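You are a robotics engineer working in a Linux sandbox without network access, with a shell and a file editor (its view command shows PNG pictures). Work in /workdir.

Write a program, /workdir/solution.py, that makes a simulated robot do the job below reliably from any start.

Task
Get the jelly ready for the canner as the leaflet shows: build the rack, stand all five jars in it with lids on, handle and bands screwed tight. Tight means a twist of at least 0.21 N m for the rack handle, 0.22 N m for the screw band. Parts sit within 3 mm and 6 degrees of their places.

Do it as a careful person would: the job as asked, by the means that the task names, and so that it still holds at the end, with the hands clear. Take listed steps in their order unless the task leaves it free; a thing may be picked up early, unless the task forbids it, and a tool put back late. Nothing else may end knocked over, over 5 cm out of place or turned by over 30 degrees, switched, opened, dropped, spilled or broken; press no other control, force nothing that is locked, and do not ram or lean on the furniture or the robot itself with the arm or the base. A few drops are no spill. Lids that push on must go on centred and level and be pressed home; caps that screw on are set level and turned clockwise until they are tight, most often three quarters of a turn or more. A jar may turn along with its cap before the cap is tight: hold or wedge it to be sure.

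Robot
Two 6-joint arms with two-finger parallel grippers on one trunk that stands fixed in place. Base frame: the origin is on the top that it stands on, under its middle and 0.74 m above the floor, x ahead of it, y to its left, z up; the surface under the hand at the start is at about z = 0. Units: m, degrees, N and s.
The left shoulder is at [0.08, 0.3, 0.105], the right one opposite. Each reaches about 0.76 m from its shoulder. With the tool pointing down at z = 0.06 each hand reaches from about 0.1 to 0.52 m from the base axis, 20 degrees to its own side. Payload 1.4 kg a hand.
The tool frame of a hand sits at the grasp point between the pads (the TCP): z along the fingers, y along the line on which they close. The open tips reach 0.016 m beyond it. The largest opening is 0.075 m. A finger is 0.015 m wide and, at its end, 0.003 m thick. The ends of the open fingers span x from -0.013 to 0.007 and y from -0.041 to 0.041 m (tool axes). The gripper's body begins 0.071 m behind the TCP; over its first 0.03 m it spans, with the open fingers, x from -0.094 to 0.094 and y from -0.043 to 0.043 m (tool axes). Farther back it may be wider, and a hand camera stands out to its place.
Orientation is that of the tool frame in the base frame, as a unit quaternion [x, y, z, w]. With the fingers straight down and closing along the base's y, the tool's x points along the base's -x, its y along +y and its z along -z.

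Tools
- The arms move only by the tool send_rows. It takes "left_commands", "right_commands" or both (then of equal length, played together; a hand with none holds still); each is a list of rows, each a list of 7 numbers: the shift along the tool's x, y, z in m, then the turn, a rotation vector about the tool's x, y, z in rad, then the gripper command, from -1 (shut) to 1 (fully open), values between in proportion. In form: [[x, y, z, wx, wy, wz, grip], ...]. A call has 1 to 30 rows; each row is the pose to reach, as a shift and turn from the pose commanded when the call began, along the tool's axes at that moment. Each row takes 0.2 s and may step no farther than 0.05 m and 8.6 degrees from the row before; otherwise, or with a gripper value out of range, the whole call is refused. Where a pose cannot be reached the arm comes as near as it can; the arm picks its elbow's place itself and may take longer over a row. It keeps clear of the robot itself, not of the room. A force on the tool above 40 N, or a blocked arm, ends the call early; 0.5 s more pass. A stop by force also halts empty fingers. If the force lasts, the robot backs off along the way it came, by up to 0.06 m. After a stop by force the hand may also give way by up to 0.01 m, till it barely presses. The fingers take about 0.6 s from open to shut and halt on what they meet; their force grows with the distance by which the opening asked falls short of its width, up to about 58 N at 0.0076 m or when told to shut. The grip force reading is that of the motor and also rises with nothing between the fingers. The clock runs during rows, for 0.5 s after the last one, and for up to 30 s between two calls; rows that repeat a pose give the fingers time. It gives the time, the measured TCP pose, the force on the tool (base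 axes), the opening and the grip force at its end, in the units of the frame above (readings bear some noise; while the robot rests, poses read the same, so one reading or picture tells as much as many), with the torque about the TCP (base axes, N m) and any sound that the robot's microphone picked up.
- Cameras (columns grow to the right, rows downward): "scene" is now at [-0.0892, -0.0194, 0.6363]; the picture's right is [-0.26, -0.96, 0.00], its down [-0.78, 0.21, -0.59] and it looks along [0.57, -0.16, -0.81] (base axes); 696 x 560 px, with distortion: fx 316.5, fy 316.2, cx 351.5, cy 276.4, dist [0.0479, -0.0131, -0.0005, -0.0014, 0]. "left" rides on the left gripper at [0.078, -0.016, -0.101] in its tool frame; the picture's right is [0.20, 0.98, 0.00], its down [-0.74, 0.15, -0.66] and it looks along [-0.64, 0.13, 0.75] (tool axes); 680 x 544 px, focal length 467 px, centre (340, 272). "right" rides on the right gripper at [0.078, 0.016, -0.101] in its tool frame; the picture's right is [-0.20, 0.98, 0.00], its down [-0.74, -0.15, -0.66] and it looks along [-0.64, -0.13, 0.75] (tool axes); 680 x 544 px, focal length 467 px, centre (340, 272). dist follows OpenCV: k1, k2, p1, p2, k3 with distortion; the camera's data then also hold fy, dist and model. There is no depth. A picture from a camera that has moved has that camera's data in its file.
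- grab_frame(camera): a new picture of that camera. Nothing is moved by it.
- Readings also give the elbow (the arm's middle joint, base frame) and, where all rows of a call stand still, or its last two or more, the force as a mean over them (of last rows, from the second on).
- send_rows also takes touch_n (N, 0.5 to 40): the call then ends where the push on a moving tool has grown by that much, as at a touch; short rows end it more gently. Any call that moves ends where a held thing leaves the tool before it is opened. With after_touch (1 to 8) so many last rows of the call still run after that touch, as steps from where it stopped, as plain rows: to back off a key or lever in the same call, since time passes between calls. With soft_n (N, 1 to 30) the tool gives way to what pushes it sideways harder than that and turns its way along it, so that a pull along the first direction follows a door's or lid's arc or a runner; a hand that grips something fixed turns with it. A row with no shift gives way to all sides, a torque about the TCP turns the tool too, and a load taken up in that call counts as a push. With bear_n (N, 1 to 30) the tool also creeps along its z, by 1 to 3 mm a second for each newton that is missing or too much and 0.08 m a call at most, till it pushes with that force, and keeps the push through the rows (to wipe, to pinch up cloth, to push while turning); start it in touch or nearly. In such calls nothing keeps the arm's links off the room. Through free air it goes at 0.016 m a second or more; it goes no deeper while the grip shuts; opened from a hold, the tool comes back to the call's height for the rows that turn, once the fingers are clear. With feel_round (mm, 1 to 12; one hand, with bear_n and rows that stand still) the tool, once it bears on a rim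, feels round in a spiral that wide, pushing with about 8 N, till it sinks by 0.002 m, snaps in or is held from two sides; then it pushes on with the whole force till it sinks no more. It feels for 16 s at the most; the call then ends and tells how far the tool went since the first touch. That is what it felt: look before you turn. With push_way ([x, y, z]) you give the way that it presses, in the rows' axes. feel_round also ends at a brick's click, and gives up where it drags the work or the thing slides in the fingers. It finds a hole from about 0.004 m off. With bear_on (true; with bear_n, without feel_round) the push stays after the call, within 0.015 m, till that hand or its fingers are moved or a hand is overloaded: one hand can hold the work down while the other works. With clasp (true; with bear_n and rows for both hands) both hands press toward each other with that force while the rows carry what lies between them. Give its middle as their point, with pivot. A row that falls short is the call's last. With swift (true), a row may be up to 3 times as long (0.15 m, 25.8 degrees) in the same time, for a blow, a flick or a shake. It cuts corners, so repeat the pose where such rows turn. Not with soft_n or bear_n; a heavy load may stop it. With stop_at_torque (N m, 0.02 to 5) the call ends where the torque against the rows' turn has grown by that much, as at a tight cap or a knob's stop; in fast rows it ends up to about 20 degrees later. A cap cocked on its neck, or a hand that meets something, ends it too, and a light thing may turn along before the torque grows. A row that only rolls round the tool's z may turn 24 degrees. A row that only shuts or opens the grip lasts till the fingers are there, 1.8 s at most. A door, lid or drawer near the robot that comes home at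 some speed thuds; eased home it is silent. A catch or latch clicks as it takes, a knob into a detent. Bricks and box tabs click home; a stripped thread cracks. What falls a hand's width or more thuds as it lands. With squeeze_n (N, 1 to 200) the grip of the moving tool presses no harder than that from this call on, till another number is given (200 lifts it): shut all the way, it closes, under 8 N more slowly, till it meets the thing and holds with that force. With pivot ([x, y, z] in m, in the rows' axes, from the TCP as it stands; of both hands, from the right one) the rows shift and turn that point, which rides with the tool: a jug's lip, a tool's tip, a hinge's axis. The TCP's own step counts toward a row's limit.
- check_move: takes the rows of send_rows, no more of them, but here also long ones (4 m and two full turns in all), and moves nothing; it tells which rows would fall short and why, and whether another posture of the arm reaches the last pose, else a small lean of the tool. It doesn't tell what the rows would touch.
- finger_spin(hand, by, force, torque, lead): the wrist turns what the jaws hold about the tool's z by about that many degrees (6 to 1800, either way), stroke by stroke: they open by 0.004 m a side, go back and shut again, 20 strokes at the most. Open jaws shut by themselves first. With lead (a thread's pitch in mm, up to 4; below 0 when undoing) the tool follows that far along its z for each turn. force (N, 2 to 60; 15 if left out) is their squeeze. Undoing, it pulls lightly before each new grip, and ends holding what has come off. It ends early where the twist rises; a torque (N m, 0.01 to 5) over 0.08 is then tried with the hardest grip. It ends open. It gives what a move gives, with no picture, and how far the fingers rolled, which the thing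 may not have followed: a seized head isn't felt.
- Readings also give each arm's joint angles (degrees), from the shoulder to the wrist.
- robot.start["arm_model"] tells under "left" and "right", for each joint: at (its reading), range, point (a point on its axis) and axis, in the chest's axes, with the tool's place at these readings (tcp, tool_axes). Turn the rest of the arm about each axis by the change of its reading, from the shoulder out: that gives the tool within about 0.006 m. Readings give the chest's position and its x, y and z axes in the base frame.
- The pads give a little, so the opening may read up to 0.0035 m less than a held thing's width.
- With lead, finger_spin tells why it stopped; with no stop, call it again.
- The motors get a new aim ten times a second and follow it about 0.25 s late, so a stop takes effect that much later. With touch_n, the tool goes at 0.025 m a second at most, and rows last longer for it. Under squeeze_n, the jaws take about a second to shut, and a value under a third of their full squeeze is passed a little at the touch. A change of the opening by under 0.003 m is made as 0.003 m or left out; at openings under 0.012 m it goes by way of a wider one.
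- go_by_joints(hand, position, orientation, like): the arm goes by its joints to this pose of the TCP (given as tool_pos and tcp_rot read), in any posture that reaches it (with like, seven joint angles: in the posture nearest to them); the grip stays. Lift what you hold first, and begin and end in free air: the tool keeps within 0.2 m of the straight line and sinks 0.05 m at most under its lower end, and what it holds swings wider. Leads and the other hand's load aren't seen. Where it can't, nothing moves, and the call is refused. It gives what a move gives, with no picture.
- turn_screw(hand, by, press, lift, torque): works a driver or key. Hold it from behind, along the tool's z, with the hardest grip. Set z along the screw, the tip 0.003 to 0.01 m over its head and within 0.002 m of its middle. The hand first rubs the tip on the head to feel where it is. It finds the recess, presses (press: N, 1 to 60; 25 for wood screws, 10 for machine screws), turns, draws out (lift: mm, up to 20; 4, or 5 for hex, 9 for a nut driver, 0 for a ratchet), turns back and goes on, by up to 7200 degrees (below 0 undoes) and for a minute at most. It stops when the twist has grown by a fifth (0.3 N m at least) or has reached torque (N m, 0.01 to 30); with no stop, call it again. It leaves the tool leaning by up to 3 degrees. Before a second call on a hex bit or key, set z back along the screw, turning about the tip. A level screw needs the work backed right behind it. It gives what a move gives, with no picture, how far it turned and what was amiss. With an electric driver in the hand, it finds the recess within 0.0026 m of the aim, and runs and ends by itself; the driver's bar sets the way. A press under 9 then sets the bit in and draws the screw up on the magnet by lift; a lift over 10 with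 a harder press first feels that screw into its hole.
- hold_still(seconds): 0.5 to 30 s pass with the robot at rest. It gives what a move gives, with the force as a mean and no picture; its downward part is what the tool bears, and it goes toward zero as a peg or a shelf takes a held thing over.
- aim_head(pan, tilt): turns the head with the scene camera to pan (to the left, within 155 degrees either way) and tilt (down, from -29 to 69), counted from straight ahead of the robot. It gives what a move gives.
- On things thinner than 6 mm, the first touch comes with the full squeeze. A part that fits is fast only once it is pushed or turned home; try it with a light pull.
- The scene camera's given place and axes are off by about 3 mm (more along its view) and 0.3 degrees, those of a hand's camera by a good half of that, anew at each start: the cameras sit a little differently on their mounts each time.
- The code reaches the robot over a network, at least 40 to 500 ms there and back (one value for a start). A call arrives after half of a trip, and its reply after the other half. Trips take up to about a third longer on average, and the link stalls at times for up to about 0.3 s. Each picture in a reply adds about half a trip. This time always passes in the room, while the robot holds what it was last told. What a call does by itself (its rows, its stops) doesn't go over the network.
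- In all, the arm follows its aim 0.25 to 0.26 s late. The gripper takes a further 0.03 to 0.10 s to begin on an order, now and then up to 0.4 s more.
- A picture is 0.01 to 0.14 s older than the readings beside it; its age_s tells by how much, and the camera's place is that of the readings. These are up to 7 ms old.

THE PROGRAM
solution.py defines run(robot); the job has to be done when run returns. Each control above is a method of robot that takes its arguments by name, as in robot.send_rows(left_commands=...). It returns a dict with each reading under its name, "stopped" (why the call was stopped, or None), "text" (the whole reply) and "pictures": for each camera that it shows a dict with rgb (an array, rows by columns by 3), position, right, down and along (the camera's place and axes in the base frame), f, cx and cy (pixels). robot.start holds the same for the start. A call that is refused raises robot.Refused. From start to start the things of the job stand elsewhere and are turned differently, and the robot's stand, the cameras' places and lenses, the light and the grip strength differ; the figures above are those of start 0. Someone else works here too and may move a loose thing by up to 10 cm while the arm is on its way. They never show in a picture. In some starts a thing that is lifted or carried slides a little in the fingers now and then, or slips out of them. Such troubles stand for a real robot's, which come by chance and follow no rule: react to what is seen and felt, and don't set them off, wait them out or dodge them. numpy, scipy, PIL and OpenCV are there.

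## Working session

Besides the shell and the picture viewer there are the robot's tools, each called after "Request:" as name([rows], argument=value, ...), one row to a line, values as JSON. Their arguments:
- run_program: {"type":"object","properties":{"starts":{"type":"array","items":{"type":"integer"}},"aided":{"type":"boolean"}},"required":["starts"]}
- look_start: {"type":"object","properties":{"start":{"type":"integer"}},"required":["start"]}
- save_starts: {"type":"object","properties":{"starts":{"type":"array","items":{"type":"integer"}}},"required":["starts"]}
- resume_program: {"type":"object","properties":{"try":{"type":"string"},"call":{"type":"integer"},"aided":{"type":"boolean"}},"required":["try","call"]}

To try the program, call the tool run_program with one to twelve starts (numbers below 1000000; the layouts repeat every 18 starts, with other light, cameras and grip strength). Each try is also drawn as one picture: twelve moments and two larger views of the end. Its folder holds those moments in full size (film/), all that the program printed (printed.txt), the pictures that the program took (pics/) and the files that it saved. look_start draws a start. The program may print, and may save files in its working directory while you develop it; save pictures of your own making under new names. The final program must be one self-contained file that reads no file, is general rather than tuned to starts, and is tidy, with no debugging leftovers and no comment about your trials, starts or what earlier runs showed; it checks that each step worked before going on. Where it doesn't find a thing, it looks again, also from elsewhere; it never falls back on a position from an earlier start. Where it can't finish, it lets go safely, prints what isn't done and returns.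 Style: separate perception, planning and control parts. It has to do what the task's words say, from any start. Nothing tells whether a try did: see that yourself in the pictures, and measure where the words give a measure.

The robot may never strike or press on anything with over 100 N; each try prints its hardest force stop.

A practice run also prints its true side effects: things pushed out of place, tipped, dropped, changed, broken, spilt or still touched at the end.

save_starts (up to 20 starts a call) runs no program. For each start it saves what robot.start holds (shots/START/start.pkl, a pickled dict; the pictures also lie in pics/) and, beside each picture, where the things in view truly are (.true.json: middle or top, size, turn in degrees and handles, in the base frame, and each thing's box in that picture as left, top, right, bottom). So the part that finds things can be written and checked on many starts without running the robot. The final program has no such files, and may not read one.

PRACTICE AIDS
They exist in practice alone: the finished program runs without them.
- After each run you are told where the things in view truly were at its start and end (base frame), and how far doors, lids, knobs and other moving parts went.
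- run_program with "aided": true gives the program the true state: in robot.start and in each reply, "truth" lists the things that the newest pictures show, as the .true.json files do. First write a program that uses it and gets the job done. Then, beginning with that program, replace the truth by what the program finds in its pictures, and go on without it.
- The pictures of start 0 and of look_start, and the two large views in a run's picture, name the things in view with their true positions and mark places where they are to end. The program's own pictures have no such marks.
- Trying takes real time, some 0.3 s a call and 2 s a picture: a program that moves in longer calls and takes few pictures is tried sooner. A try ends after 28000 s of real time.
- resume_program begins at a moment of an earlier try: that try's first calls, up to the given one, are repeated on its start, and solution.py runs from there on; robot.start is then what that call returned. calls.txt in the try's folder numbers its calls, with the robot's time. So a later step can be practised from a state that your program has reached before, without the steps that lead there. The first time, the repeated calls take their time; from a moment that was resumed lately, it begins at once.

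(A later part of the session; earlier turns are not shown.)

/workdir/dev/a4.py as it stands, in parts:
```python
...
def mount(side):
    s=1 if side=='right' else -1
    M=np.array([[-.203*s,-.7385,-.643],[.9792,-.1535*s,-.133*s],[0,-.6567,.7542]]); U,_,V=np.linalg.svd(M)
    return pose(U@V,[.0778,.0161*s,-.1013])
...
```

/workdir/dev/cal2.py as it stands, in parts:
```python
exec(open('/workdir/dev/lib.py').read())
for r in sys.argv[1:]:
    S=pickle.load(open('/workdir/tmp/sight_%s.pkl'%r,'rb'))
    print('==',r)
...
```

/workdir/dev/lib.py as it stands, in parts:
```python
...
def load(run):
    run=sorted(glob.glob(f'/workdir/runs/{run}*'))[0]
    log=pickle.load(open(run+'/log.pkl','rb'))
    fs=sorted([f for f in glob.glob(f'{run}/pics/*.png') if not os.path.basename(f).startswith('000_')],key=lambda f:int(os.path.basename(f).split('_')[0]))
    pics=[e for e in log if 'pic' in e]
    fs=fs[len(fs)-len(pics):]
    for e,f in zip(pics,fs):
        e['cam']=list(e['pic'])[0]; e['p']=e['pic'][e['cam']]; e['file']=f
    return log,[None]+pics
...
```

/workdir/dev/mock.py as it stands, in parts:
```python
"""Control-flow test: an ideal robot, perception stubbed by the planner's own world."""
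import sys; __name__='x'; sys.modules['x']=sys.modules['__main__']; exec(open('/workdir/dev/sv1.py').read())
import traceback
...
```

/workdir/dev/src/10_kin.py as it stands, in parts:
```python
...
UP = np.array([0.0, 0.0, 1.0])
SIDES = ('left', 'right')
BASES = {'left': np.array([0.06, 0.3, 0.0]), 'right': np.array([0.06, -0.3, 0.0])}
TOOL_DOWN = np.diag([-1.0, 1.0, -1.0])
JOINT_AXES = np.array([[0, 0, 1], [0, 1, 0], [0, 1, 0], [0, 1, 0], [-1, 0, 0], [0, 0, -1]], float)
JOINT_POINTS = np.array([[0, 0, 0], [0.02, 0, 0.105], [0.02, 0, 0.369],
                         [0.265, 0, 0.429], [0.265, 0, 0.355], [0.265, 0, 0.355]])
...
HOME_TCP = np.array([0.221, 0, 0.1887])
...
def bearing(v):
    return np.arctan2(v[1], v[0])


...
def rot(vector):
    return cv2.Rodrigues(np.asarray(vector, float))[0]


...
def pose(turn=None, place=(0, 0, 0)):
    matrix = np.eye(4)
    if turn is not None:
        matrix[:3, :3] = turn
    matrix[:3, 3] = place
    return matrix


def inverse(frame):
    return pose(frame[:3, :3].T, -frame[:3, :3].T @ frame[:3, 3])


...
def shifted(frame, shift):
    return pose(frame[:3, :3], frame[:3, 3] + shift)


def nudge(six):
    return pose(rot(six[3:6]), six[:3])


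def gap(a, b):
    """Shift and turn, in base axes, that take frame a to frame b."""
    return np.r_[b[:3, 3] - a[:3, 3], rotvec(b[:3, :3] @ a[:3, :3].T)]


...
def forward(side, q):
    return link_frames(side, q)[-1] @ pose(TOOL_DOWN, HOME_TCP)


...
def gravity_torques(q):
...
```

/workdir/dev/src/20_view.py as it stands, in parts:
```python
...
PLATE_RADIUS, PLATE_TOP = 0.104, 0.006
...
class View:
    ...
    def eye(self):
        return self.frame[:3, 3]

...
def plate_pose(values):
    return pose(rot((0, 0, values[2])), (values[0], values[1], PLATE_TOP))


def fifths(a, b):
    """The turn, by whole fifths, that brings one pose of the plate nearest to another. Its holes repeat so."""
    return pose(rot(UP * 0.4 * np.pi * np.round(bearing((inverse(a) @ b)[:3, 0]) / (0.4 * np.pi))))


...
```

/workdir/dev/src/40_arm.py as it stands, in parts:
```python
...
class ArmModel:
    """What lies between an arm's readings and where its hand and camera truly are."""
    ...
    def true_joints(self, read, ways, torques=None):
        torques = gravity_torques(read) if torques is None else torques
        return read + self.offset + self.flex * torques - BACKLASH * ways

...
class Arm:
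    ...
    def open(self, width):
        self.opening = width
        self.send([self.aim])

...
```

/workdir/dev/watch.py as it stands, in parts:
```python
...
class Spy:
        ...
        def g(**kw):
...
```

```bash
cd /workdir; cat > dev/cal3.py <<'E'
exec(open('/workdir/dev/lib.py').read())
size=len(ArmModel.SPREAD)
def fit(S,mounts,middle,prior,extra=(),spread=None):
    spread=ArmModel.SPREAD if spread is None else spread
    A=list(S)+list(extra); torques=[gravity_torques(s['read']) for s in A]
    def unpack(x): return {side:ArmModel(side,mounts[side],x[k*size:(k+1)*size]) for k,side in enumerate(SIDES)},plate_pose(x[-3:])
    def seen(models,s,t):
        m=models[s['side']]; return forward(s['side'],m.true_joints(s['read'],s['ways'],t))@m.mount@s['plate']
    def res(x):
        models,plate=unpack(x); F=[seen(models,s,t) for s,t in zip(A,torques)]
        e=np.array([gap(plate@fifths(plate,f),f) for f in F])/np.repeat([0.0004,0.002],3)
        e[len(S):,[0,1,5]]=0; e[len(S):]*=0.5
        return np.r_[e.ravel(),x[:-3]/np.tile(spread,2),(x[-3:-1]-middle[:2])/prior]
    r=seen({s:ArmModel(s,mounts[s]) for s in SIDES},A[0],torques[0])
    x=least_squares(res,np.r_[np.zeros(2*size),r[:2,3],bearing(r[:3,0])],x_scale=np.r_[np.tile(spread,2),.01,.01,.04],max_nfev=8).x
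    return unpack(x)
def ev(models,L):
    E=[]
    for s in L:
        if not s['truth']: continue
        m=models[s['side']]; F=forward(s['side'],m.true_joints(s['read'],s['ways']))@m.mount@s['plate']
        E.append(np.r_[(F[:2,3]-s['truth'][0][0][:2])*1e3,1e3*(F[2,3]-PLATE_TOP),np.degrees(F[:2,2])])
    return np.array(E)
def get(r):
    S=pickle.load(open('/workdir/tmp/sight_%s.pkl'%r,'rb'))
    C=[s for s in S if not s['values'].any()]; L=[s for s in S if s['values'].any()]
    log=pickle.load(open(glob.glob('/workdir/runs/039_start%s'%r)[0]+'/log.pkl','rb')); e=log[-1]
    mounts={s:inverse(e['state'][s]['tool'])@e['state'][s]['cam']@inverse(nudge(e['state'][s]['values'][6:12])) for s in SIDES}
    return C,L,mounts
if __name__=='__main__':
  for r in sys.argv[1:]:
    C,L,mounts=get(r)
    middle=C[0]['rack'][:3,3]; true=np.array(C[-1]['truth'][0][0])
    print('==',r,'head err',((middle-true)[:2]*1e3).round(1),len(C),len(L))
    for name,mid,prior,extra in (('pin',middle,.0008,()),('3mm',middle,.003,()),('free',middle,.03,()),('true',true,.0005,()),('3mm+',middle,.003,L)):
        models,plate=fit(C,mounts,mid,prior,extra); E=ev(models,L)
        print('%5s'%name,'plate',((plate[:2,3]-true[:2])*1e3).round(1),'mean',E.mean(0).round(1),'sd',E.std(0).round(1),'maxz',np.abs(E[:,2]).max().round(1))
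E
(python3 dev/cal3.py 18 19 21 27 > tmp/a.txt & python3 dev/cal3.py 35 28 48 32 > tmp/b.txt; wait); cat tmp/a.txt tmp/b.txt
```

```text
== 18 head err [ 1.5 -3.2] 13 19
  pin plate [3.  0.3] mean [3.1 3.  2.1 0.1 0.2] sd [0.7 1.  1.1 0.2 0.2] maxz 3.3
  3mm plate [8.1 6.2] mean [ 8.7  9.  -0.5  0.   0.2] sd [0.6 0.8 0.4 0.1 0.2] maxz 1.2
 free plate [9.7 7.9] mean [10.5 10.6 -1.4 -0.   0.2] sd [0.6 1.  0.6 0.1 0.2] maxz 2.6
 true plate [1.3 0.8] mean [1.3 3.8 2.7 0.1 0.2] sd [0.8 1.2 1.4 0.2 0.2] maxz 4.1
 3mm+ plate [7.9 5.8] mean [ 8.6  8.4 -0.1 -0.   0.1] sd [0.5 0.8 0.4 0.1 0.2] maxz 0.9
== 19 head err [-0.1  4.8] 14 26
  pin plate [3.2 4.4] mean [3.3 3.8 0.7 0.2 0.2] sd [0.8 0.8 1.  0.2 0.1] maxz 2.3
  3mm plate [6.4 2.4] mean [6.3 2.  0.1 0.1 0.2] sd [0.8 0.8 0.7 0.2 0.1] maxz 2.2
 free plate [7.  1.9] mean [6.9 1.5 0.  0.1 0.2] sd [0.9 0.8 0.7 0.2 0.1] maxz 2.3
 true plate [2.3 1.1] mean [2.4 0.4 0.6 0.2 0.2] sd [0.7 0.8 1.  0.2 0.2] maxz 3.0
 3mm+ plate [7.  2.5] mean [ 7.   2.1 -0.   0.1  0.1] sd [0.9 0.8 0.6 0.1 0.1] maxz 1.7
== 21 head err [-3.   2.7] 14 5
  pin plate [-0.5 -0.6] mean [-1.7 -2.   0.3  0.2 -0.2] sd [1.8 0.8 0.8 0.3 0.2] maxz 1.8
  3mm plate [ 2.8 -5.8] mean [ 1.6 -6.5 -0.3  0.1 -0.2] sd [1.7 0.4 0.7 0.2 0.2] maxz 1.6
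 free plate [ 3.5 -7. ] mean [ 2.3 -7.5 -0.5  0.1 -0.2] sd [1.7 0.5 0.8 0.2 0.2] maxz 1.9
 true plate [ 0.6 -1.2] mean [-0.7 -2.5  0.1  0.2 -0.2] sd [1.9 0.6 0.7 0.3 0.2] maxz 1.3
 3mm+ plate [ 3.  -5.6] mean [ 1.8 -6.4 -0.2  0.1 -0.1] sd [1.7 0.5 0.6 0.2 0.2] maxz 1.3
== 27 head err [-0.5 -2.4] 13 38
  pin plate [ 2.8 -0.5] mean [ 2.5 -0.3  2.2  0.1 -0. ] sd [1.1 1.3 1.9 0.2 0.2] maxz 6.0
  3mm plate [8.2 4.5] mean [ 8.   4.6  0.3 -0.  -0.1] sd [0.9 0.8 0.6 0.2 0.2] maxz 1.8
 free plate [9.6 5.9] mean [ 9.4  6.  -0.2 -0.  -0.1] sd [0.9 0.9 0.4 0.2 0.2] maxz 1.9
 true plate [1.8 0.3] mean [ 1.6  0.5  2.3  0.1 -0. ] sd [1.  1.4 2.  0.2 0.2] maxz 6.2
 3mm+ plate [9. 5.] mean [ 8.8  5.  -0.1  0.  -0. ] sd [0.9 0.8 0.4 0.2 0.2] maxz 1.6
== 35 head err [-0.   2.2] 14 22
  pin plate [-6.1 -1.1] mean [-7.  -0.7 -1.8 -0.3 -0.4] sd [1.  1.5 1.2 0.2 0.2] maxz 4.5
  3mm plate [-11.8  -6.6] mean [-12.3  -6.3  -0.   -0.1  -0.2] sd [0.8 0.7 0.5 0.1 0.2] maxz 1.6
 free plate [-12.7  -7.8] mean [-13.2  -7.4   0.3  -0.1  -0.2] sd [0.8 0.6 0.5 0.1 0.2] maxz 1.6
 true plate [-3.5 -1. ] mean [-4.4 -0.5 -2.3 -0.4 -0.4] sd [1.  1.9 1.4 0.2 0.2] maxz 5.5
 3mm+ plate [-12.5  -7.5] mean [-13.2  -7.2   0.1  -0.   -0.1] sd [0.9 0.5 0.5 0.1 0.1] maxz 1.5
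== 28 head err [-6.8 -1.9] 14 38
  pin plate [-4.8 -3.7] mean [-5.  -3.1 -0.2  0.  -0.1] sd [0.8 0.8 0.8 0.2 0.2] maxz 3.7
  3mm plate [-3.7 -5.1] mean [-3.9 -4.6 -0.3  0.  -0.1] sd [0.8 0.8 0.8 0.1 0.2] maxz 4.2
 free plate [-3.6 -5.4] mean [-3.7 -4.8 -0.3  0.  -0.1] sd [0.8 0.8 0.8 0.1 0.2] maxz 4.2
 true plate [-0.7 -0.9] mean [-1.2 -0.3 -1.  -0.  -0.1] sd [1.1 1.3 1.1 0.2 0.2] maxz 6.3
 3mm+ plate [-3.9 -5.6] mean [-4.  -5.1 -0.1  0.  -0.1] sd [0.7 0.8 0.5 0.1 0.1] maxz 2.0
== 48 head err [ 1.8 -3.6] 14 10
  pin plate [ 1.9 -2.5] mean [ 0.5 -2.6  0.1  0.   0. ] sd [0.8 0.7 0.7 0.1 0.2] maxz 2.1
  3mm plate [ 1.9 -1.3] mean [ 0.5 -1.4 -0.   0.   0. ] sd [0.8 0.7 0.8 0.1 0.2] maxz 2.1
 free plate [ 1.9 -1.1] mean [ 0.4 -1.2 -0.1  0.  -0. ] sd [0.8 0.7 0.8 0.1 0.2] maxz 2.1
 true plate [ 0.6 -0.2] mean [-0.9 -0.3  0.   0.  -0. ] sd [0.9 0.7 0.8 0.1 0.2] maxz 2.2
 3mm+ plate [ 2.  -1.4] mean [ 0.5 -1.5  0.   0.  -0. ] sd [0.8 0.6 0.6 0.1 0.1] maxz 1.6
== 32 head err [-1.9 -5.9] 14 22
  pin plate [-5.  -4.5] mean [-5.1 -3.3  0.2 -0.1 -0.2] sd [0.7 0.7 0.3 0.1 0.1] maxz 1.2
  3mm plate [-7.2 -3.6] mean [-7.3 -2.5  0.4 -0.  -0.2] sd [0.7 0.5 0.3 0.1 0.1] maxz 1.0
 free plate [-7.5 -3.5] mean [-7.6 -2.4  0.5 -0.  -0.2] sd [0.8 0.5 0.3 0.1 0.1] maxz 1.0
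 true plate [-2.1 -0.4] mean [-2.6  1.2 -0.5 -0.2 -0.3] sd [0.8 0.9 0.9 0.1 0.2] maxz 1.8
 3mm+ plate [-7.2 -3.7] mean [-7.4 -2.6  0.2 -0.  -0.1] sd [0.8 0.4 0.3 0.1 0.1] maxz 1.0
```

```bash
cd /workdir; cat > dev/cal4.py <<'E'
exec(open('/workdir/dev/cal3.py').read().split("if __name__")[0])
# per arm fit with true plate, extra parameter families
def fwd(side,q,ex):
    fr=pose(rot([ex[3],ex[4],0]),BASES[side]+ex[:3]); 
    pts=JOINT_POINTS.copy(); 
    for k,(axis,point,angle) in enumerate(zip(JOINT_AXES,pts,q)):
        turn=rot(axis*angle); fr=fr@pose(turn,point-turn@point)
        if k==1: fr=fr@pose(place=(0,0,ex[5]))
        if k==2: fr=fr@pose(place=(ex[6],0,0))
    return fr@pose(TOOL_DOWN,HOME_TCP)
FAM={'none':{}, 'basexy':{0:.02,1:.02},'basez':{2:.02},'tilt':{3:.03,4:.03},'len':{5:.01,6:.01},'scale':{7+k:.03 for k in range(6)},'sc1':{8:.03},'sc2':{9:.03},'mount':{13+k:.01 for k in range(3)},'foc':{16:.03},'flex1':{17:.003},'flex2':{18:.003}}
def run1(A,side,mount,fam):
    idx=list(fam); sp=np.r_[ArmModel.SPREAD,[fam[i] for i in idx]]; T=[gravity_torques(s['read']) for s in A]
    def res(x,full=False):
        ex=np.zeros(20); ex[idx]=x[size:]; m=ArmModel(side,mount,x[:size]); E=[]
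        for s,t in zip(A,T):
            q=m.true_joints(s['read'],s['ways'],t)+ex[7:13]*(s['read']-(0,0,0,-.3,0,0)); q[1]+=ex[17]*t[1]; q[2]+=ex[18]*t[2]
            P=s['plate'].copy(); P[2,3]*=1+ex[16]
            F=fwd(side,q,ex)@pose(place=ex[13:16])@m.mount@P
            E.append(np.r_[F[:2,3]-s['truth'][0][0][:2],F[2,3]-PLATE_TOP,F[:2,2]])
        E=np.array(E)
        return E if full else np.r_[(E/[.0007,.0007,.0004,.002,.002]).ravel(),x/sp]
    o=least_squares(res,np.zeros(len(sp)),x_scale=sp,max_nfev=6)
    return o.cost,o.x
for r in sys.argv[1:]:
    C,L,mounts=get(r)
    for side in SIDES:
        A=[s for s in C if s['side']==side and s['truth']]+[s for s in L if s['side']==side and s['truth']][::2]
        line='%s %s n%d '%(r,side[0],len(A))
        for name,fam in FAM.items():
            c,x=run1(A,side,mounts[side],fam); line+=' %s %.0f%s'%(name,c,(x[size:]*1e3).round(0).astype(int) if len(fam)<4 and fam else '')
            if name=='none': off=np.degrees(x[:6]).round(1)
        print(line,off,flush=True)
E
(python3 dev/cal4.py 18 19 21 27 > tmp/a.txt 2>&1 & python3 dev/cal4.py 35 28 48 32 > tmp/b.txt; wait); cat tmp/a.txt tmp/b.txt
```

```text
18 l n8  none 34 basexy 25[11  2] basez 33[2] tilt 22[29  0] len 32[2 0] scale 25 sc1 31[-7] sc2 34[1] mount 25[-2  2  2] foc 30[7] flex1 29[-1] flex2 34[-1] [-0.   2.  -1.   2.2 -2.1  2.8]
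18 r n15  none 198 basexy 42[-11   5] basez 194[-4] tilt 94[  3 -49] len 117[-1 -7] scale 160 sc1 175[19] sc2 194[-4] mount 184[3 0 0] foc 168[-16] flex1 178[2] flex2 193[-5] [ 1.4 -2.5  1.3 -2.1  1.8 -1.6]
19 l n20  none 122 basexy 64[-3  8] basez 119[-2] tilt 48[  0 -40] len 87[-1 -4] scale 90 sc1 107[15] sc2 106[-8] mount 116[ 1  0 -1] foc 109[-9] flex1 111[2] flex2 118[-3] [ 0.6 -2.2  1.7 -1.8  2.3  0.8]
19 r n8  none 33 basexy 18[-8  0] basez 27[-4] tilt 14[  9 -25] len 15[ 0 -3] scale 14 sc1 25[11] sc2 16[-7] mount 26[ 2 -1  2] foc 33[-3] flex1 27[1] flex2 24[-7] [ 1.6 -0.9  0.6 -1.5  2.5 -0.7]
21 l n10  none 63 basexy 38[-5  4] basez 62[-2] tilt 26[ -1 -36] len 57[ 1 -6] scale 46 sc1 54[14] sc2 62[-5] mount 60[ 1  0 -2] foc 58[-8] flex1 54[2] flex2 59[4] [ 0.4 -2.3  1.1 -1.5  0.5 -3.1]
21 r n7  none 8 basexy 5[3 1] basez 7[4] tilt 6[-17   5] len 6[0 2] scale 6 sc1 6[-6] sc2 8[4] mount 7[-1  0  0] foc 8[3] flex1 6[-1] flex2 8[0] [-0.5  1.1 -0.6  2.   1.2  2.2]
27 l n8  none 21 basexy 21[3 1] basez 20[2] tilt 8[ 10 -15] len 20[-1  1] scale 20 sc1 20[2] sc2 21[-1] mount 20[ 1  0 -1] foc 21[-1] flex1 20[0] flex2 21[1] [0.7 0.1 0.2 1.4 0.4 0.4]
27 r n25  none 331 basexy 85[-16   7] basez 301[-10] tilt 274[  7 -23] len 214[ 0 -9] scale 217 sc1 282[28] sc2 314[-10] mount 320[2 0 4] foc 283[-18] flex1 292[3] flex2 309[-8] [ 0.9 -3.   1.9 -2.5 -0.3  2.4]
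35 l n8  none 22 basexy 18[ 0 -3] basez 20[5] tilt 12[19 -5] len 14[-1  4] scale 15 sc1 21[-5] sc2 17[8] mount 20[-1 -1  0] foc 22[0] flex1 21[-1] flex2 22[1] [-0.8  0.6 -0.5 -0.5 -1.1  4.8]
35 r n18  none 485 basexy 41[18  3] basez 476[5] tilt 282[-49  74] len 257[ 2 13] scale 361 sc1 401[-36] sc2 472[10] mount 453[-3 -1 -8] foc 428[20] flex1 411[-4] flex2 482[3] [-1.4  3.6 -2.1  3.7  0.9  0.6]
28 l n9  none 35 basexy 34[-7 -3] basez 33[-4] tilt 7[  4 -30] len 33[-1 -1] scale 31 sc1 34[4] sc2 33[-5] mount 33[1 1 2] foc 35[-1] flex1 34[1] flex2 35[-2] [ 0.1 -0.1  0.5 -0.1  0.7 -0. ]
28 r n25  none 115 basexy 32[ 7 -1] basez 114[1] tilt 90[-12  18] len 72[0 4] scale 91 sc1 106[-12] sc2 112[3] mount 114[-1  0  0] foc 107[7] flex1 108[-1] flex2 114[2] [-0.4  0.7 -0.5  0.7 -0.6 -3.3]
48 l n9  none 15 basexy 13[-4 -1] basez 15[-1] tilt 5[  2 -25] len 13[-2 -1] scale 9 sc1 13[5] sc2 14[-5] mount 15[0 0 0] foc 14[-2] flex1 13[1] flex2 15[0] [-0.9 -0.7  0.5 -1.  -1.1  0.7]
48 r n10  none 22 basexy 20[0 2] basez 22[0] tilt 14[-19  -8] len 19[1 1] scale 17 sc1 21[-2] sc2 20[5] mount 21[ 0 -1 -1] foc 21[-1] flex1 21[0] flex2 21[1] [ 0.2  0.2 -0.2  0.5  1.2 -0.1]
32 l n7  none 9 basexy 7[ 1 -1] basez 7[4] tilt 8[11  5] len 7[0 2] scale 6 sc1 8[-3] sc2 8[4] mount 8[-1  1 -1] foc 8[1] flex1 8[0] flex2 8[1] [ 0.   0.3 -0.3  0.  -0.3  2.6]
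32 r n18  none 148 basexy 32[10  1] basez 146[3] tilt 73[-41  36] len 80[1 6] scale 94 sc1 124[-20] sc2 133[9] mount 146[-1 -1 -1] foc 139[8] flex1 130[-2] flex2 143[3] [-1.7  1.7 -0.7  1.8 -1.4  1.2]
```

```bash
cd /workdir; cat > dev/cal5.py <<'E'
exec(open('/workdir/dev/cal4.py').read().split("for r in sys.argv[1:]:\n    C,L")[0])
FAM={'xyz':{0:.02,1:.02,2:.02},'xyz+tilt':{0:.02,1:.02,2:.02,3:.03,4:.03}}
q0=np.radians([0,25,-14.5,-10.3,0,0])
for r in sys.argv[1:]:
    C,L,mounts=get(r)
    for side in SIDES:
        A=[s for s in C if s['side']==side and s['truth']]+[s for s in L if s['side']==side and s['truth']]
        line='%s %s n%d '%(r,side[0],len(A))
        for name,fam in FAM.items():
            c,x=run1(A,side,mounts[side],fam); ex=np.zeros(20); ex[list(fam)]=x[size:]
            m=ArmModel(side,mounts[side],x[:size])
            d=gap(forward(side,q0),fwd(side,m.true_joints(q0,0),ex))
            line+=' | %s %.0f%s off%s home err%s'%(name,c,(x[size:]*1e3).round(0).astype(int),np.degrees(x[:6]).round(1),(d[:3]*1e3).round().astype(int))
        print(line,flush=True)
E
(python3 dev/cal5.py 18 19 21 27 > tmp/a.txt 2>&1 & python3 dev/cal5.py 35 28 48 32 > tmp/b.txt; wait); cat tmp/a.txt tmp/b.txt
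```

```text
18 l n8  | xyz 24[ 6 -3 -4] off[-0.4  0.5 -0.   2.5 -2.   2.9] home err[-4  3 -5] | xyz+tilt 10[ 16   1  -3   5 -19] off[-0.9  0.5  0.3  2.2 -1.2  2.6] home err[3 1 0]
18 r n24  | xyz 65[-11   4   0] off[ 0.3 -0.3 -0.4 -2.3  1.8 -1.3] home err[-1 -1  0] | xyz+tilt 47[ -9   4   0   2 -20] off[ 0.2  0.8 -0.4 -2.3  1.7 -1.3] home err[-1 -1  0]
19 l n32  | xyz 105[-2 12 -2] off[-1.2 -0.5 -0.1 -1.5  2.3  0.8] home err[ 4 -1 -1] | xyz+tilt 56[ -1   8  -1   7 -22] off[ 0.   0.4  0.3 -1.7  3.   0.4] home err[ 2 -1  0]
19 r n8  | xyz 18[-8 -1  1] off[ 1.   0.4 -0.6 -1.5  2.5 -0.9] home err[ 1 -3 -2] | xyz+tilt 10[ -6   0   0  -2 -15] off[ 0.6  0.5 -0.2 -1.6  1.8 -0.7] home err[-1 -2  0]
21 l n12  | xyz 44[-5  4 -1] off[ 0.2 -0.9 -0.1 -1.6  0.6 -2.9] home err[1 1 0] | xyz+tilt 15[ -3   5   0   3 -28] off[ 0.3  0.7  0.2 -2.   1.  -3.5] home err[0 1 0]
21 r n7  | xyz 5[ 4  2 -2] off[-0.3  0.   0.2  2.1  1.2  2.2] home err[-6 -1 -3] | xyz+tilt 4[ 5  2 -2  3 -8] off[-0.4  0.4  0.2  2.1  1.   2.3] home err[-6 -1 -2]
27 l n8  | xyz 20[3 2 2] off[0.4 0.  0.8 0.8 0.5 0.4] home err[-5  3 -3] | xyz+tilt 7[  5   3   3   7 -17] off[0.7 0.1 1.  0.7 1.4 0.1] home err[-4  2  2]
27 r n43  | xyz 161[-16   6  -1] off[-1.7 -0.6 -0.3 -2.7 -0.3  2.4] home err[-4 -1 -1] | xyz+tilt 123[-16   7  -1  -8  -6] off[-2.3 -0.5 -0.3 -2.7 -0.9  2.4] home err[-5 -2  1]
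35 l n8  | xyz 18[ 0 -3  2] off[-0.6 -0.3  0.9 -1.1 -1.1  4.8] home err[ 1  1 -3] | xyz+tilt 10[  0  -4  -1   3 -15] off[-0.1  0.1  0.3 -0.6 -0.3  4.6] home err[0 0 0]
35 r n28  | xyz 66[17  4 -4] off[-0.6 -0.7  0.2  4.6  0.8  0.6] home err[-3 -1  1] | xyz+tilt 59[ 19   4  -4   4 -15] off[-0.7  0.2  0.2  4.5  0.5  0.7] home err[-3 -1  1]
28 l n10  | xyz 37[-7 -5 -5] off[ 1.   0.4 -1.1  1.1  0.8  0. ] home err[-8 -1 -4] | xyz+tilt 9[  5   2   0  -3 -35] off[ 0.4  1.6  0.4 -0.3  1.9 -0.6] home err[ 0 -1  0]
28 r n42  | xyz 88[ 6  0 -1] off[-0.1 -0.8  0.4  1.  -0.7 -3.1] home err[ 0  0 -1] | xyz+tilt 50[  7   2  -2  -1 -14] off[-0.4 -0.   0.3  1.1 -0.9 -3.1] home err[-1  0  0]
48 l n11  | xyz 15[-3 -1  0] off[-0.4 -0.3  0.2 -1.1 -1.1  0.7] home err[ 0  1 -2] | xyz+tilt 6[  0   1   0   5 -21] off[-0.1  0.3  0.2 -1.2 -0.1  0.2] home err[1 1 1]
48 r n13  | xyz 30[ 1  2 -1] off[ 0.1 -0.2 -0.1  0.9  1.3 -0.2] home err[-3 -2 -2] | xyz+tilt 16[  2   0  -2 -11 -11] off[-0.2 -0.1 -0.5  1.1  0.5  0.3] home err[-2 -1  3]
32 l n7  | xyz 7[ 1 -1  2] off[ 0.  -0.3  0.7 -0.5 -0.3  2.6] home err[ 0  2 -2] | xyz+tilt 7[ 2 -2  2 -6 -7] off[ 0.   0.2  0.7 -0.5 -0.2  2.6] home err[ 0  2 -3]
32 r n29  | xyz 47[10  1 -3] off[-1.  -0.5  0.3  2.6 -1.5  1.4] home err[-2  1 -2] | xyz+tilt 34[ 13  -1  -3  -6 -15] off[-1.2 -0.   0.3  2.5 -2.2  1.7] home err[-1  1  0]
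```

```bash
cd /workdir; cat > dev/cal6.py <<'E'
exec(open('/workdir/dev/cal4.py').read().split("FAM={")[0])
q0=np.radians([0,25,-14.5,-10.3,0,0])
def model(mode,side,m,s,t,ex):
    q=m.true_joints(s['read'],s['ways'],t)
    F=fwd(side,q,ex)
    if mode=='home':
        F=shifted(F,forward(side,q0)[:3,3]-forward(side,q0+m.offset*(0,0,0,1,1,1))[:3,3])
    if mode=='tcp':
        F=shifted(F,forward(side,q-m.offset*(0,0,0,1,1,1))[:3,3]-forward(side,q)[:3,3])
    if mode=='link0':
        F=shifted(F,rot(UP*q[0])@(forward(side,q0)[:3,3]-forward(side,q0+m.offset*(0,0,0,1,1,1))[:3,3]))
    return F
def run2(A,side,mount,mode,fam):
    idx=list(fam); sp=np.r_[ArmModel.SPREAD,[fam[i] for i in idx]]; T=[gravity_torques(s['read']) for s in A]
    def res(x,full=False):
        ex=np.zeros(20); ex[idx]=x[size:]; m=ArmModel(side,mount,x[:size]); E=[]
        for s,t in zip(A,T):
            F=model(mode,side,m,s,t,ex)@m.mount@s['plate']
            E.append(np.r_[F[:2,3]-s['truth'][0][0][:2],F[2,3]-PLATE_TOP,F[:2,2]])
        E=np.array(E)
        return E if full else np.r_[(E/[.0007,.0007,.0004,.002,.002]).ravel(),x/sp]
    o=least_squares(res,np.zeros(len(sp)),x_scale=sp,max_nfev=6)
    return o.cost,o.x
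if __name__=='__main__':
  for r in sys.argv[1:]:
    C,L,mounts=get(r)
    for side in SIDES:
        A=[s for s in C if s['side']==side and s['truth']]+[s for s in L if s['side']==side and s['truth']]
        line='%s %s n%d '%(r,side[0],len(A))
        for mode,fam in (('home',{}),('link0',{}),('tcp',{}),('tcp',{0:.02,1:.02,2:.02}),('tcp',{3:.03,4:.03})):
            c,x=run2(A,side,mounts[side],mode,fam)
            line+=' | %s %.0f%s'%(mode,c,(x[size:]*1e3).round(0).astype(int) if fam else '')
            if mode=='tcp' and not fam: line+=' off%s'%np.degrees(x[:6]).round(1)
        print(line,flush=True)
E
(python3 dev/cal6.py 18 19 21 27 > tmp/a.txt 2>&1 & python3 dev/cal6.py 35 28 48 32 > tmp/b.txt; wait); cat tmp/a.txt tmp/b.txt
```

```text
18 l n8  | home 43 | link0 35 | tcp 58 off[ 0.7  0.1  1.2  1.2 -1.9  2.9] | tcp 39[28 13  4] | tcp 53[15 -4]
18 r n24  | home 69 | link0 81 | tcp 147 off[ 0.4 -0.5 -0.1 -2.2  1.8 -1.9] | tcp 88[-7  3 -4] | tcp 100[ -4 -25]
19 l n32  | home 129 | link0 176 | tcp 359 off[-0.5 -0.6  0.5 -1.6  2.3  0.8] | tcp 292[ 5 24 -5] | tcp 258[ 14 -34]
19 r n8  | home 48 | link0 24 | tcp 40 off[ 0.8  0.3 -0.8 -1.   2.3 -1. ] | tcp 39[-3  1 -2] | tcp 26[-11 -13]
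21 l n12  | home 60 | link0 76 | tcp 94 off[-0.  -0.8  0.  -1.6  0.4 -3.3] | tcp 58[-4  2 -5] | tcp 72[ -1 -25]
21 r n7  | home 6 | link0 7 | tcp 14 off[-0.7 -0.7  1.7  1.   1.2  2.1] | tcp 9[ 3 -1  6] | tcp 13[-3 -6]
27 l n8  | home 22 | link0 31 | tcp 29 off[ 0.6 -1.1  1.7  0.8  0.4  0.3] | tcp 21[2 2 6] | tcp 15[ -2 -19]
27 r n43  | home 178 | link0 285 | tcp 428 off[ 1.1 -0.7  0.5 -2.5 -0.3  2.7] | tcp 226[-9  0 -8] | tcp 399[-4 -9]
35 l n8  | home 18 | link0 27 | tcp 31 off[-0.3  1.2 -1.3 -0.  -1.1  5. ] | tcp 24[-1 -4 -4] | tcp 26[15 -3]
35 r n28  | home 66 | link0 121 | tcp 302 off[-1.9  0.   0.7  3.6  0.8  1. ] | tcp 162[15 -4  6] | tcp 279[-13  22]
28 l n10  | home 38 | link0 40 | tcp 37 off[-0.1  0.   0.4 -0.1  0.8 -0. ] | tcp 36[-11  -6   0] | tcp 10[  0 -29]
28 r n42  | home 97 | link0 129 | tcp 219 off[-0.2 -0.2 -0.2  1.1 -0.6 -3.4] | tcp 151[5 1 1] | tcp 183[-10  -5]
48 l n11  | home 16 | link0 21 | tcp 26 off[-0.3  0.2 -0.3 -0.9 -1.1  0.8] | tcp 24[ 1  0 -2] | tcp 11[ 17 -11]
48 r n13  | home 38 | link0 35 | tcp 33 off[-0.3 -0.2  0.1  0.5  1.2 -0.2] | tcp 32[2 0 2] | tcp 20[-10 -13]
32 l n7  | home 7 | link0 8 | tcp 11 off[ 0.3  0.3 -0.3  0.1 -0.2  2.6] | tcp 9[ 2 -1  0] | tcp 10[13  1]
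32 r n29  | home 64 | link0 64 | tcp 144 off[-1.1 -0.   0.6  1.7 -1.4  1.5] | tcp 104[5 3 4] | tcp 123[-20  12]
```

```bash
cd /workdir; cat > dev/cal7.py <<'E'
exec(open('/workdir/dev/cal3.py').read().split("if __name__")[0])
q0=np.radians([0,25,-14.5,-10.3,0,0])
names=['tiltx','tilty','upper','forex','forez','wristz','side1','side3','mx','my','mz','mrx','mry','mrz','scale','ptop']+['flex%d'%k for k in range(1,6)]+['bl%d'%k for k in range(6)]+['sc%d'%k for k in range(6)]+['roll1','roll3','colflex']
N={n:k for k,n in enumerate(names)}
def fk(side,q,g,t):
    s=1 if side=='right' else -1
    fr=pose(rot([s*g[N['tiltx']],g[N['tilty']],0]),BASES[side])
    for k,(axis,point,angle) in enumerate(zip(JOINT_AXES,JOINT_POINTS,q)):
        turn=rot(axis*angle); fr=fr@pose(turn,point-turn@point)
        if k==0: fr=fr@pose(rot((s*g[N['roll1']],g[N['colflex']]*t[1],0)),(0,s*g[N['side1']],0))
        if k==1: fr=fr@pose(place=(0,0,g[N['upper']]))
        if k==2: fr=fr@pose(place=(g[N['forex']],0,g[N['forez']]))
        if k==3: fr=fr@pose(place=(0,s*g[N['side3']],g[N['wristz']]))
    return fr@pose(TOOL_DOWN,HOME_TCP)
SP=np.r_[ArmModel.SPREAD,.02,.02,.02]
def resid(A,side,mount,x,g,T):
    m=ArmModel(side,mount,x[:size]); E=[]; s_=1 if side=='right' else -1
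    M=nudge(g[8:14]*(1,s_,1,s_,1,s_))
    for s,t in zip(A,T):
        q=m.true_joints(s['read'],s['ways'],t)+np.r_[0,g[16:21]]*t-g[21:27]*s['ways']+g[27:33]*(s['read']-q0)
        P=s['plate'].copy(); P[:3,3]*=1+g[N['scale']]
        F=shifted(fk(side,q,g,t),x[size:])@M@m.mount@P
        E.append(np.r_[F[:2,3]-s['truth'][0][0][:2],F[2,3]-PLATE_TOP-g[N['ptop']],F[:2,2]])
    home=forward(side,m.true_joints(q0,0))[:3,3]+x[size:]-forward(side,q0)[:3,3]
    return np.r_[(np.array(E)/[.0007,.0007,.0004,.002,.002]).ravel(),x/SP,home/.003]
out=[]
for r in sys.argv[2:]:
    C,L,mounts=get(r)
    for side in SIDES:
        A=[s for s in C+L if s['side']==side and s['truth']]; T=[gravity_torques(s['read']) for s in A]; g=np.zeros(len(names))
        o=least_squares(lambda x:resid(A,side,mounts[side],x,g,T),np.zeros(len(SP)),x_scale=SP,max_nfev=6)
        Js=np.array([(resid(A,side,mounts[side],o.x,1e-5*e,T)-o.fun)/1e-5 for e in np.eye(len(g))]).T
        out.append((r,side,o.fun,o.jac,Js,o.x,len(A)))
pickle.dump((names,out),open(sys.argv[1],'wb'))
E
(python3 dev/cal7.py tmp/a.pkl 18 19 21 27 & python3 dev/cal7.py tmp/b.pkl 35 28 48 32; wait)
cat > tmp/x.py <<'E'
import pickle,numpy as np
np.set_printoptions(precision=2,suppress=True,linewidth=200)
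names,o=pickle.load(open('tmp/a.pkl','rb')); o+=pickle.load(open('tmp/b.pkl','rb'))[1]
R=[];J=[]
for r,side,f,Jl,Js,x,n in o:
    Q=np.eye(len(f))-Jl@np.linalg.pinv(Jl); R.append(Q@f); J.append(Q@Js)
    print(r,side,n,round(.5*f@f),np.degrees(x[:6]),x[-3:]*1e3,x[12:16])
R=np.concatenate(R);J=np.vstack(J); print(.5*R@R)
ch=[]
for it in range(7):
    res=[]
    for k in range(len(names)):
        if k in ch: continue
        c=ch+[k]; g=np.linalg.lstsq(J[:,c],-R,rcond=None)[0]; e=R+J[:,c]@g; res.append((.5*e@e,k,g))
    res.sort(key=lambda t:t[0]); print([(names[k],round(c),round(g[-1]*1e3,1)) for c,k,g in res[:6]]); ch.append(res[0][1]); print('   ',[names[k] for k in ch],res[0][2]*1e3)
E
python3 tmp/x.py
```

```text
18 left 8 26 [-0.73  0.5   0.05  2.4  -1.99  2.87] [ 9.08 -1.06 -3.39] [-0.35 -1.53 -0.29 -0.12]
18 right 24 65 [ 0.27 -0.29 -0.4  -2.29  1.85 -1.31] [-11.28   4.03   0.37] [-0.07  0.51 -0.21  0.06]
19 left 32 106 [ 0.01 -0.51 -0.11 -1.52  2.33  0.79] [-4.57  5.31 -1.44] [-0.1   0.67  0.02 -1.45]
19 right 8 18 [ 0.91  0.3  -0.55 -1.44  2.46 -0.85] [-8.35 -0.16  0.37] [ 0.52 -1.3  -0.36 -0.04]
21 left 12 44 [ 0.26 -0.87 -0.11 -1.55  0.61 -2.91] [-5.09  3.3  -1.39] [ 0.    2.24  0.18 -0.09]
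21 right 7 6 [ 0.39  0.01 -0.03  2.32  1.21  2.2 ] [ 9.58 -1.21 -2.86] [-0.04 -0.21 -0.08  0.01]
27 left 8 21 [-0.24 -0.01  0.72  0.98  0.45  0.37] [7.52 4.1  1.75] [ 0.56  0.18 -0.17 -0.01]
27 right 43 161 [-1.07 -0.56 -0.33 -2.62 -0.32  2.39] [-14.21   3.45  -0.85] [ 0.43 -0.28  0.06  0.98]
35 left 8 19 [-0.49 -0.28  0.83 -1.08 -1.09  4.82] [-0.84 -3.38  1.42] [ 0.16  0.04 -0.07  0.03]
35 right 28 66 [ 0.3  -0.67  0.23  4.57  0.79  0.64] [19.89 -0.17 -4.18] [0.26 0.2  0.02 0.91]
28 left 10 38 [ 0.13  0.44 -1.14  1.11  0.76  0.05] [-0.17  0.08 -4.44] [ 0.22 -0.35 -0.17  0.08]
28 right 42 88 [ 0.03 -0.76  0.45  1.02 -0.68 -3.12] [ 6.48 -0.24 -1.31] [ 0.53  0.13 -0.33 -2.2 ]
48 left 11 16 [-0.45 -0.32  0.23 -1.09 -1.12  0.7 ] [-2.93 -0.55  0.16] [ 0.4   0.24 -0.08  0.43]
48 right 13 31 [ 0.58 -0.17 -0.09  0.86  1.25 -0.17] [ 3.56 -0.5  -1.43] [ 0.33 -0.14 -0.13  0.15]
32 left 7 7 [-0.07 -0.33  0.56 -0.33 -0.3   2.59] [ 1.47 -1.01  0.97] [ 0.24  0.17 -0.16  0.08]
32 right 29 47 [-0.47 -0.53  0.25  2.57 -1.45  1.41] [11.78 -1.66 -3.31] [0.36 0.71 0.03 0.25]
758.945225177483
[('tilty', 551, np.float64(-15.5)), ('tiltx', 651, np.float64(-8.6)), ('roll1', 727, np.float64(-6.4)), ('bl1', 741, np.float64(-0.6)), ('bl4', 744, np.float64(-0.7)), ('side1', 747, np.float64(1.9))]
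    ['tilty'] [-15.49]
[('ptop', 523, np.float64(5.8)), ('tiltx', 533, np.float64(-3.9)), ('bl1', 534, np.float64(-0.6)), ('forez', 534, np.float64(-3.2)), ('bl0', 540, np.float64(-0.7)), ('flex1', 541, np.float64(0.4))]
    ['tilty', 'ptop'] [-16.89   5.78]
[('bl1', 506, np.float64(-0.6)), ('bl0', 512, np.float64(-0.7)), ('sc4', 514, np.float64(-5.4)), ('flex4', 515, np.float64(10.2)), ('tiltx', 515, np.float64(-2.6)), ('bl4', 516, np.float64(-0.4))]
    ['tilty', 'ptop', 'bl1'] [-16.85   5.73  -0.56]
[('bl0', 496, np.float64(-0.7)), ('bl2', 498, np.float64(-0.4)), ('flex4', 498, np.float64(10.3)), ('bl4', 499, np.float64(-0.5)), ('sc4', 499, np.float64(-5.1)), ('tiltx', 499, np.float64(-2.6))]
    ['tilty', 'ptop', 'bl1', 'bl0'] [-16.94   5.76  -0.56  -0.7 ]
[('bl4', 483, np.float64(-0.6)), ('flex4', 487, np.float64(10.4)), ('bl2', 487, np.float64(-0.4)), ('sc4', 488, np.float64(-5.0)), ('tiltx', 489, np.float64(-2.6)), ('bl3', 490, np.float64(-0.4))]
    ['tilty', 'ptop', 'bl1', 'bl0', 'bl4'] [-16.62   5.67  -0.57  -0.87  -0.62]
[('flex4', 471, np.float64(12.6)), ('sc4', 471, np.float64(-6.7)), ('tiltx', 475, np.float64(-2.9)), ('bl2', 475, np.float64(-0.4)), ('bl3', 478, np.float64(-0.4)), ('sc3', 480, np.float64(1.8))]
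    ['tilty', 'ptop', 'bl1', 'bl0', 'bl4', 'flex4'] [-17.47   5.82  -0.58  -0.9   -0.72  12.64]
[('bl2', 462, np.float64(-0.4)), ('tiltx', 465, np.float64(-2.4)), ('bl3', 467, np.float64(-0.4)), ('sc3', 468, np.float64(1.8)), ('flex1', 470, np.float64(0.2)), ('sc5', 470, np.float64(-1.4))]
    ['tilty', 'ptop', 'bl1', 'bl0', 'bl4', 'flex4', 'bl2'] [-17.46   5.82  -0.76  -0.91  -0.72  12.92  -0.41]
```

```bash
cd /workdir; cat > dev/cal8.py <<'E'
exec(open('/workdir/dev/cal3.py').read().split("if __name__")[0])
import pickle
def fit2(C,mounts,middle,homes,prior,hp,tilt0,tsp,osp):
    SP=np.r_[ArmModel.SPREAD,hp,hp,hp,tsp,tsp]; SP[:3]=osp; n=len(SP); T=[gravity_torques(s['read']) for s in C]
    def unpack(x):
        M={}
        for k,side in enumerate(SIDES):
            v=x[k*n:(k+1)*n]; m=ArmModel(side,mounts[side],v[:size])
            R=rot((v[-2],v[-1]+tilt0,0)); told=forward(side,homes[side])[:3,3]
            m.stand=pose(R,told+v[size:size+3]-R@forward(side,m.true_joints(homes[side],0))[:3,3]); M[side]=m
        return M,plate_pose(x[-3:])
    def res(x):
        M,plate=unpack(x); F=[see(M,s,t) for s,t in zip(C,T)]
        e=np.array([gap(plate@fifths(plate,f),f) for f in F])/np.repeat([0.0004,0.002],3)
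        return np.r_[e.ravel(),x[:-3]/np.tile(SP,2),(x[-3:-1]-middle[:2])/prior]
    r=see(unpack(np.zeros(2*n+3))[0],C[0],T[0])
    x=least_squares(res,np.r_[np.zeros(2*n),r[:2,3],bearing(r[:3,0])],x_scale=np.r_[np.tile(SP,2),.01,.01,.04],max_nfev=8)
    return *unpack(x.x),x.cost,x.x
def see(M,s,t=None):
    m=M[s['side']]; return m.stand@forward(s['side'],m.true_joints(s['read'],s['ways'],t))@m.mount@s['plate']
def ev2(M,L):
    return np.array([np.r_[(F[:2,3]-s['truth'][0][0][:2])*1e3,1e3*(F[2,3]-PLATE_TOP),np.degrees(F[:2,2])] for s in L if s['truth'] for F in [see(M,s)]])
q0=np.radians([0,25,-14.5,-10.3,0,0])
if __name__=='__main__':
  for r in sys.argv[1:]:
    C,L,mounts=get(r); middle=C[0]['rack'][:3,3]; true=np.array(C[-1]['truth'][0][0])
    print('==',r,'head err',((middle-true)[:2]*1e3).round(1))
    for name,a in (('notilt',(.003,.003,0,1e-4,.01)),('tilt',(.003,.003,-.016,.005,.01)),('tiltfree',(.003,.003,0,.02,.01))):
        M,plate,c,x=fit2(C,mounts,middle,{s:q0 for s in SIDES},*a); E=ev2(M,L)
        print('%8s %3.0f'%(name,c),'plate',((plate[:2,3]-true[:2])*1e3).round(1),'mean',E.mean(0).round(1),'sd',E.std(0).round(1),'maxz',np.abs(E[:,2]).max().round(1),(x[[19,20,40,41]]*1e3).round(),flush=True)
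E
(python3 dev/cal8.py 18 19 21 27 > tmp/a.txt & python3 dev/cal8.py 35 28 48 32 > tmp/b.txt; wait); cat tmp/a.txt tmp/b.txt
```

```text
== 18 head err [ 1.5 -3.2]
  notilt  45 plate [ 2.1 -1.7] mean [ 1.8 -1.8 -0.3 -0.   0.1] sd [0.5 0.8 0.4 0.1 0.2] maxz 1.5 [ 0. -0. -0. -0.]
    tilt  20 plate [ 1.2 -1.4] mean [ 1.2 -1.2  0.3 -0.   0.1] sd [0.5 0.7 0.4 0.1 0.1] maxz 1.0 [ 5. -3. -2. -0.]
tiltfree  20 plate [ 1.1 -1.4] mean [ 1.2 -1.3  0.3 -0.   0.1] sd [0.5 0.8 0.4 0.1 0.1] maxz 1.0 [ 12. -17.  -5. -14.]
== 19 head err [-0.1  4.8]
  notilt  46 plate [2.3 2.6] mean [2.1 2.2 0.1 0.1 0.2] sd [1.1 0.8 0.8 0.2 0.1] maxz 2.7 [ 0. -0. -0. -0.]
    tilt  35 plate [1.6 2.5] mean [1.7 2.3 0.2 0.1 0.1] sd [0.7 0.7 0.5 0.1 0.1] maxz 1.6 [ 2. -5.  1.  5.]
tiltfree  33 plate [1.6 2.6] mean [1.8 2.4 0.2 0.1 0.1] sd [0.6 0.7 0.6 0.1 0.1] maxz 1.9 [  0. -30.  -5.  -4.]
== 21 head err [-3.   2.7]
  notilt  33 plate [-0.2  1.4] mean [-1.2  1.1 -0.6  0.1 -0.3] sd [1.6 0.6 0.9 0.2 0.2] maxz 2.1 [ 0. -0. -0. -0.]
    tilt  25 plate [-0.7  1.2] mean [-1.4  0.9 -0.2  0.1 -0.2] sd [1.2 0.4 0.4 0.2 0.1] maxz 1.0 [ 0. -2.  0.  4.]
tiltfree  25 plate [-0.7  1.3] mean [-1.3  1.  -0.2  0.1 -0.1] sd [1.2 0.4 0.4 0.2 0.1] maxz 0.9 [ -1. -20.  -4.  -8.]
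== 27 head err [-0.5 -2.4]
  notilt  31 plate [ 1.5 -1.5] mean [ 1.3 -1.5 -0.2 -0.  -0.1] sd [0.8 0.8 0.4 0.2 0.2] maxz 1.8 [ 0. -0. -0. -0.]
    tilt  19 plate [ 0.6 -1.3] mean [ 0.4 -1.3 -0.  -0.  -0.1] sd [0.6 0.7 0.3 0.2 0.2] maxz 0.9 [ 2. -0. -0.  2.]
tiltfree  19 plate [ 0.6 -1.3] mean [ 0.5 -1.4 -0.1 -0.  -0.1] sd [0.6 0.7 0.3 0.2 0.2] maxz 0.5 [  6. -13.  -3.  -7.]
== 35 head err [-0.   2.2]
  notilt  41 plate [1.3 0.9] mean [ 1.2  1.3  0.5 -0.  -0.2] sd [0.7 0.6 0.5 0.2 0.2] maxz 1.8 [ 0. -0. -0. -0.]
    tilt  30 plate [0.3 1.1] mean [ 0.2  1.3  0.5 -0.  -0.1] sd [0.8 0.5 0.5 0.1 0.1] maxz 1.5 [-0.  0.  1.  0.]
tiltfree  31 plate [0.3 1.1] mean [ 0.3  1.3  0.5 -0.  -0.1] sd [0.8 0.5 0.5 0.1 0.1] maxz 1.5 [  1. -14.   0. -14.]
== 28 head err [-6.8 -1.9]
  notilt  68 plate [-1.  -0.2] mean [-1.1  0.4 -0.3  0.  -0.1] sd [0.7 0.8 0.8 0.1 0.2] maxz 4.4 [ 0. -0. -0. -0.]
    tilt  25 plate [-2.3  0.1] mean [-2.4  0.2 -0.   0.  -0. ] sd [0.4 0.8 0.4 0.1 0.1] maxz 1.2 [ 7. -9. -2. -1.]
tiltfree  23 plate [-2.4  0.1] mean [-2.5  0.2 -0.1  0.  -0. ] sd [0.4 0.8 0.4 0.1 0.1] maxz 0.7 [ 11. -28.  -3. -14.]
== 48 head err [ 1.8 -3.6]
  notilt  32 plate [ 1.7 -1.1] mean [ 0.4 -1.2  0.1  0.1  0. ] sd [0.8 0.7 0.7 0.1 0.1] maxz 2.0 [ 0. -0. -0. -0.]
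    tilt  14 plate [ 0.  -1.1] mean [-0.8 -1.5  0.1  0.   0. ] sd [0.9 0.4 0.4 0.1 0.1] maxz 1.1 [ 3. -2. -1.  2.]
tiltfree  13 plate [ 0.  -1.1] mean [-0.9 -1.4  0.   0.   0. ] sd [0.8 0.4 0.4 0.1 0.1] maxz 1.0 [  8. -15.  -7.  -8.]
== 32 head err [-1.9 -5.9]
  notilt  41 plate [ 0.4 -3. ] mean [ 0.4 -1.9  0.5 -0.  -0.2] sd [0.6 0.5 0.3 0.1 0.1] maxz 1.0 [ 0. -0. -0. -0.]
    tilt  29 plate [-0.6 -2.9] mean [-0.9 -2.3  0.2 -0.  -0. ] sd [0.7 0.4 0.3 0.1 0.1] maxz 0.8 [-3.  5. -5. -2.]
tiltfree  27 plate [-0.6 -2.9] mean [-0.9 -2.3  0.2 -0.  -0. ] sd [0.8 0.5 0.3 0.1 0.1] maxz 0.8 [ -1.  -7. -10. -14.]
```

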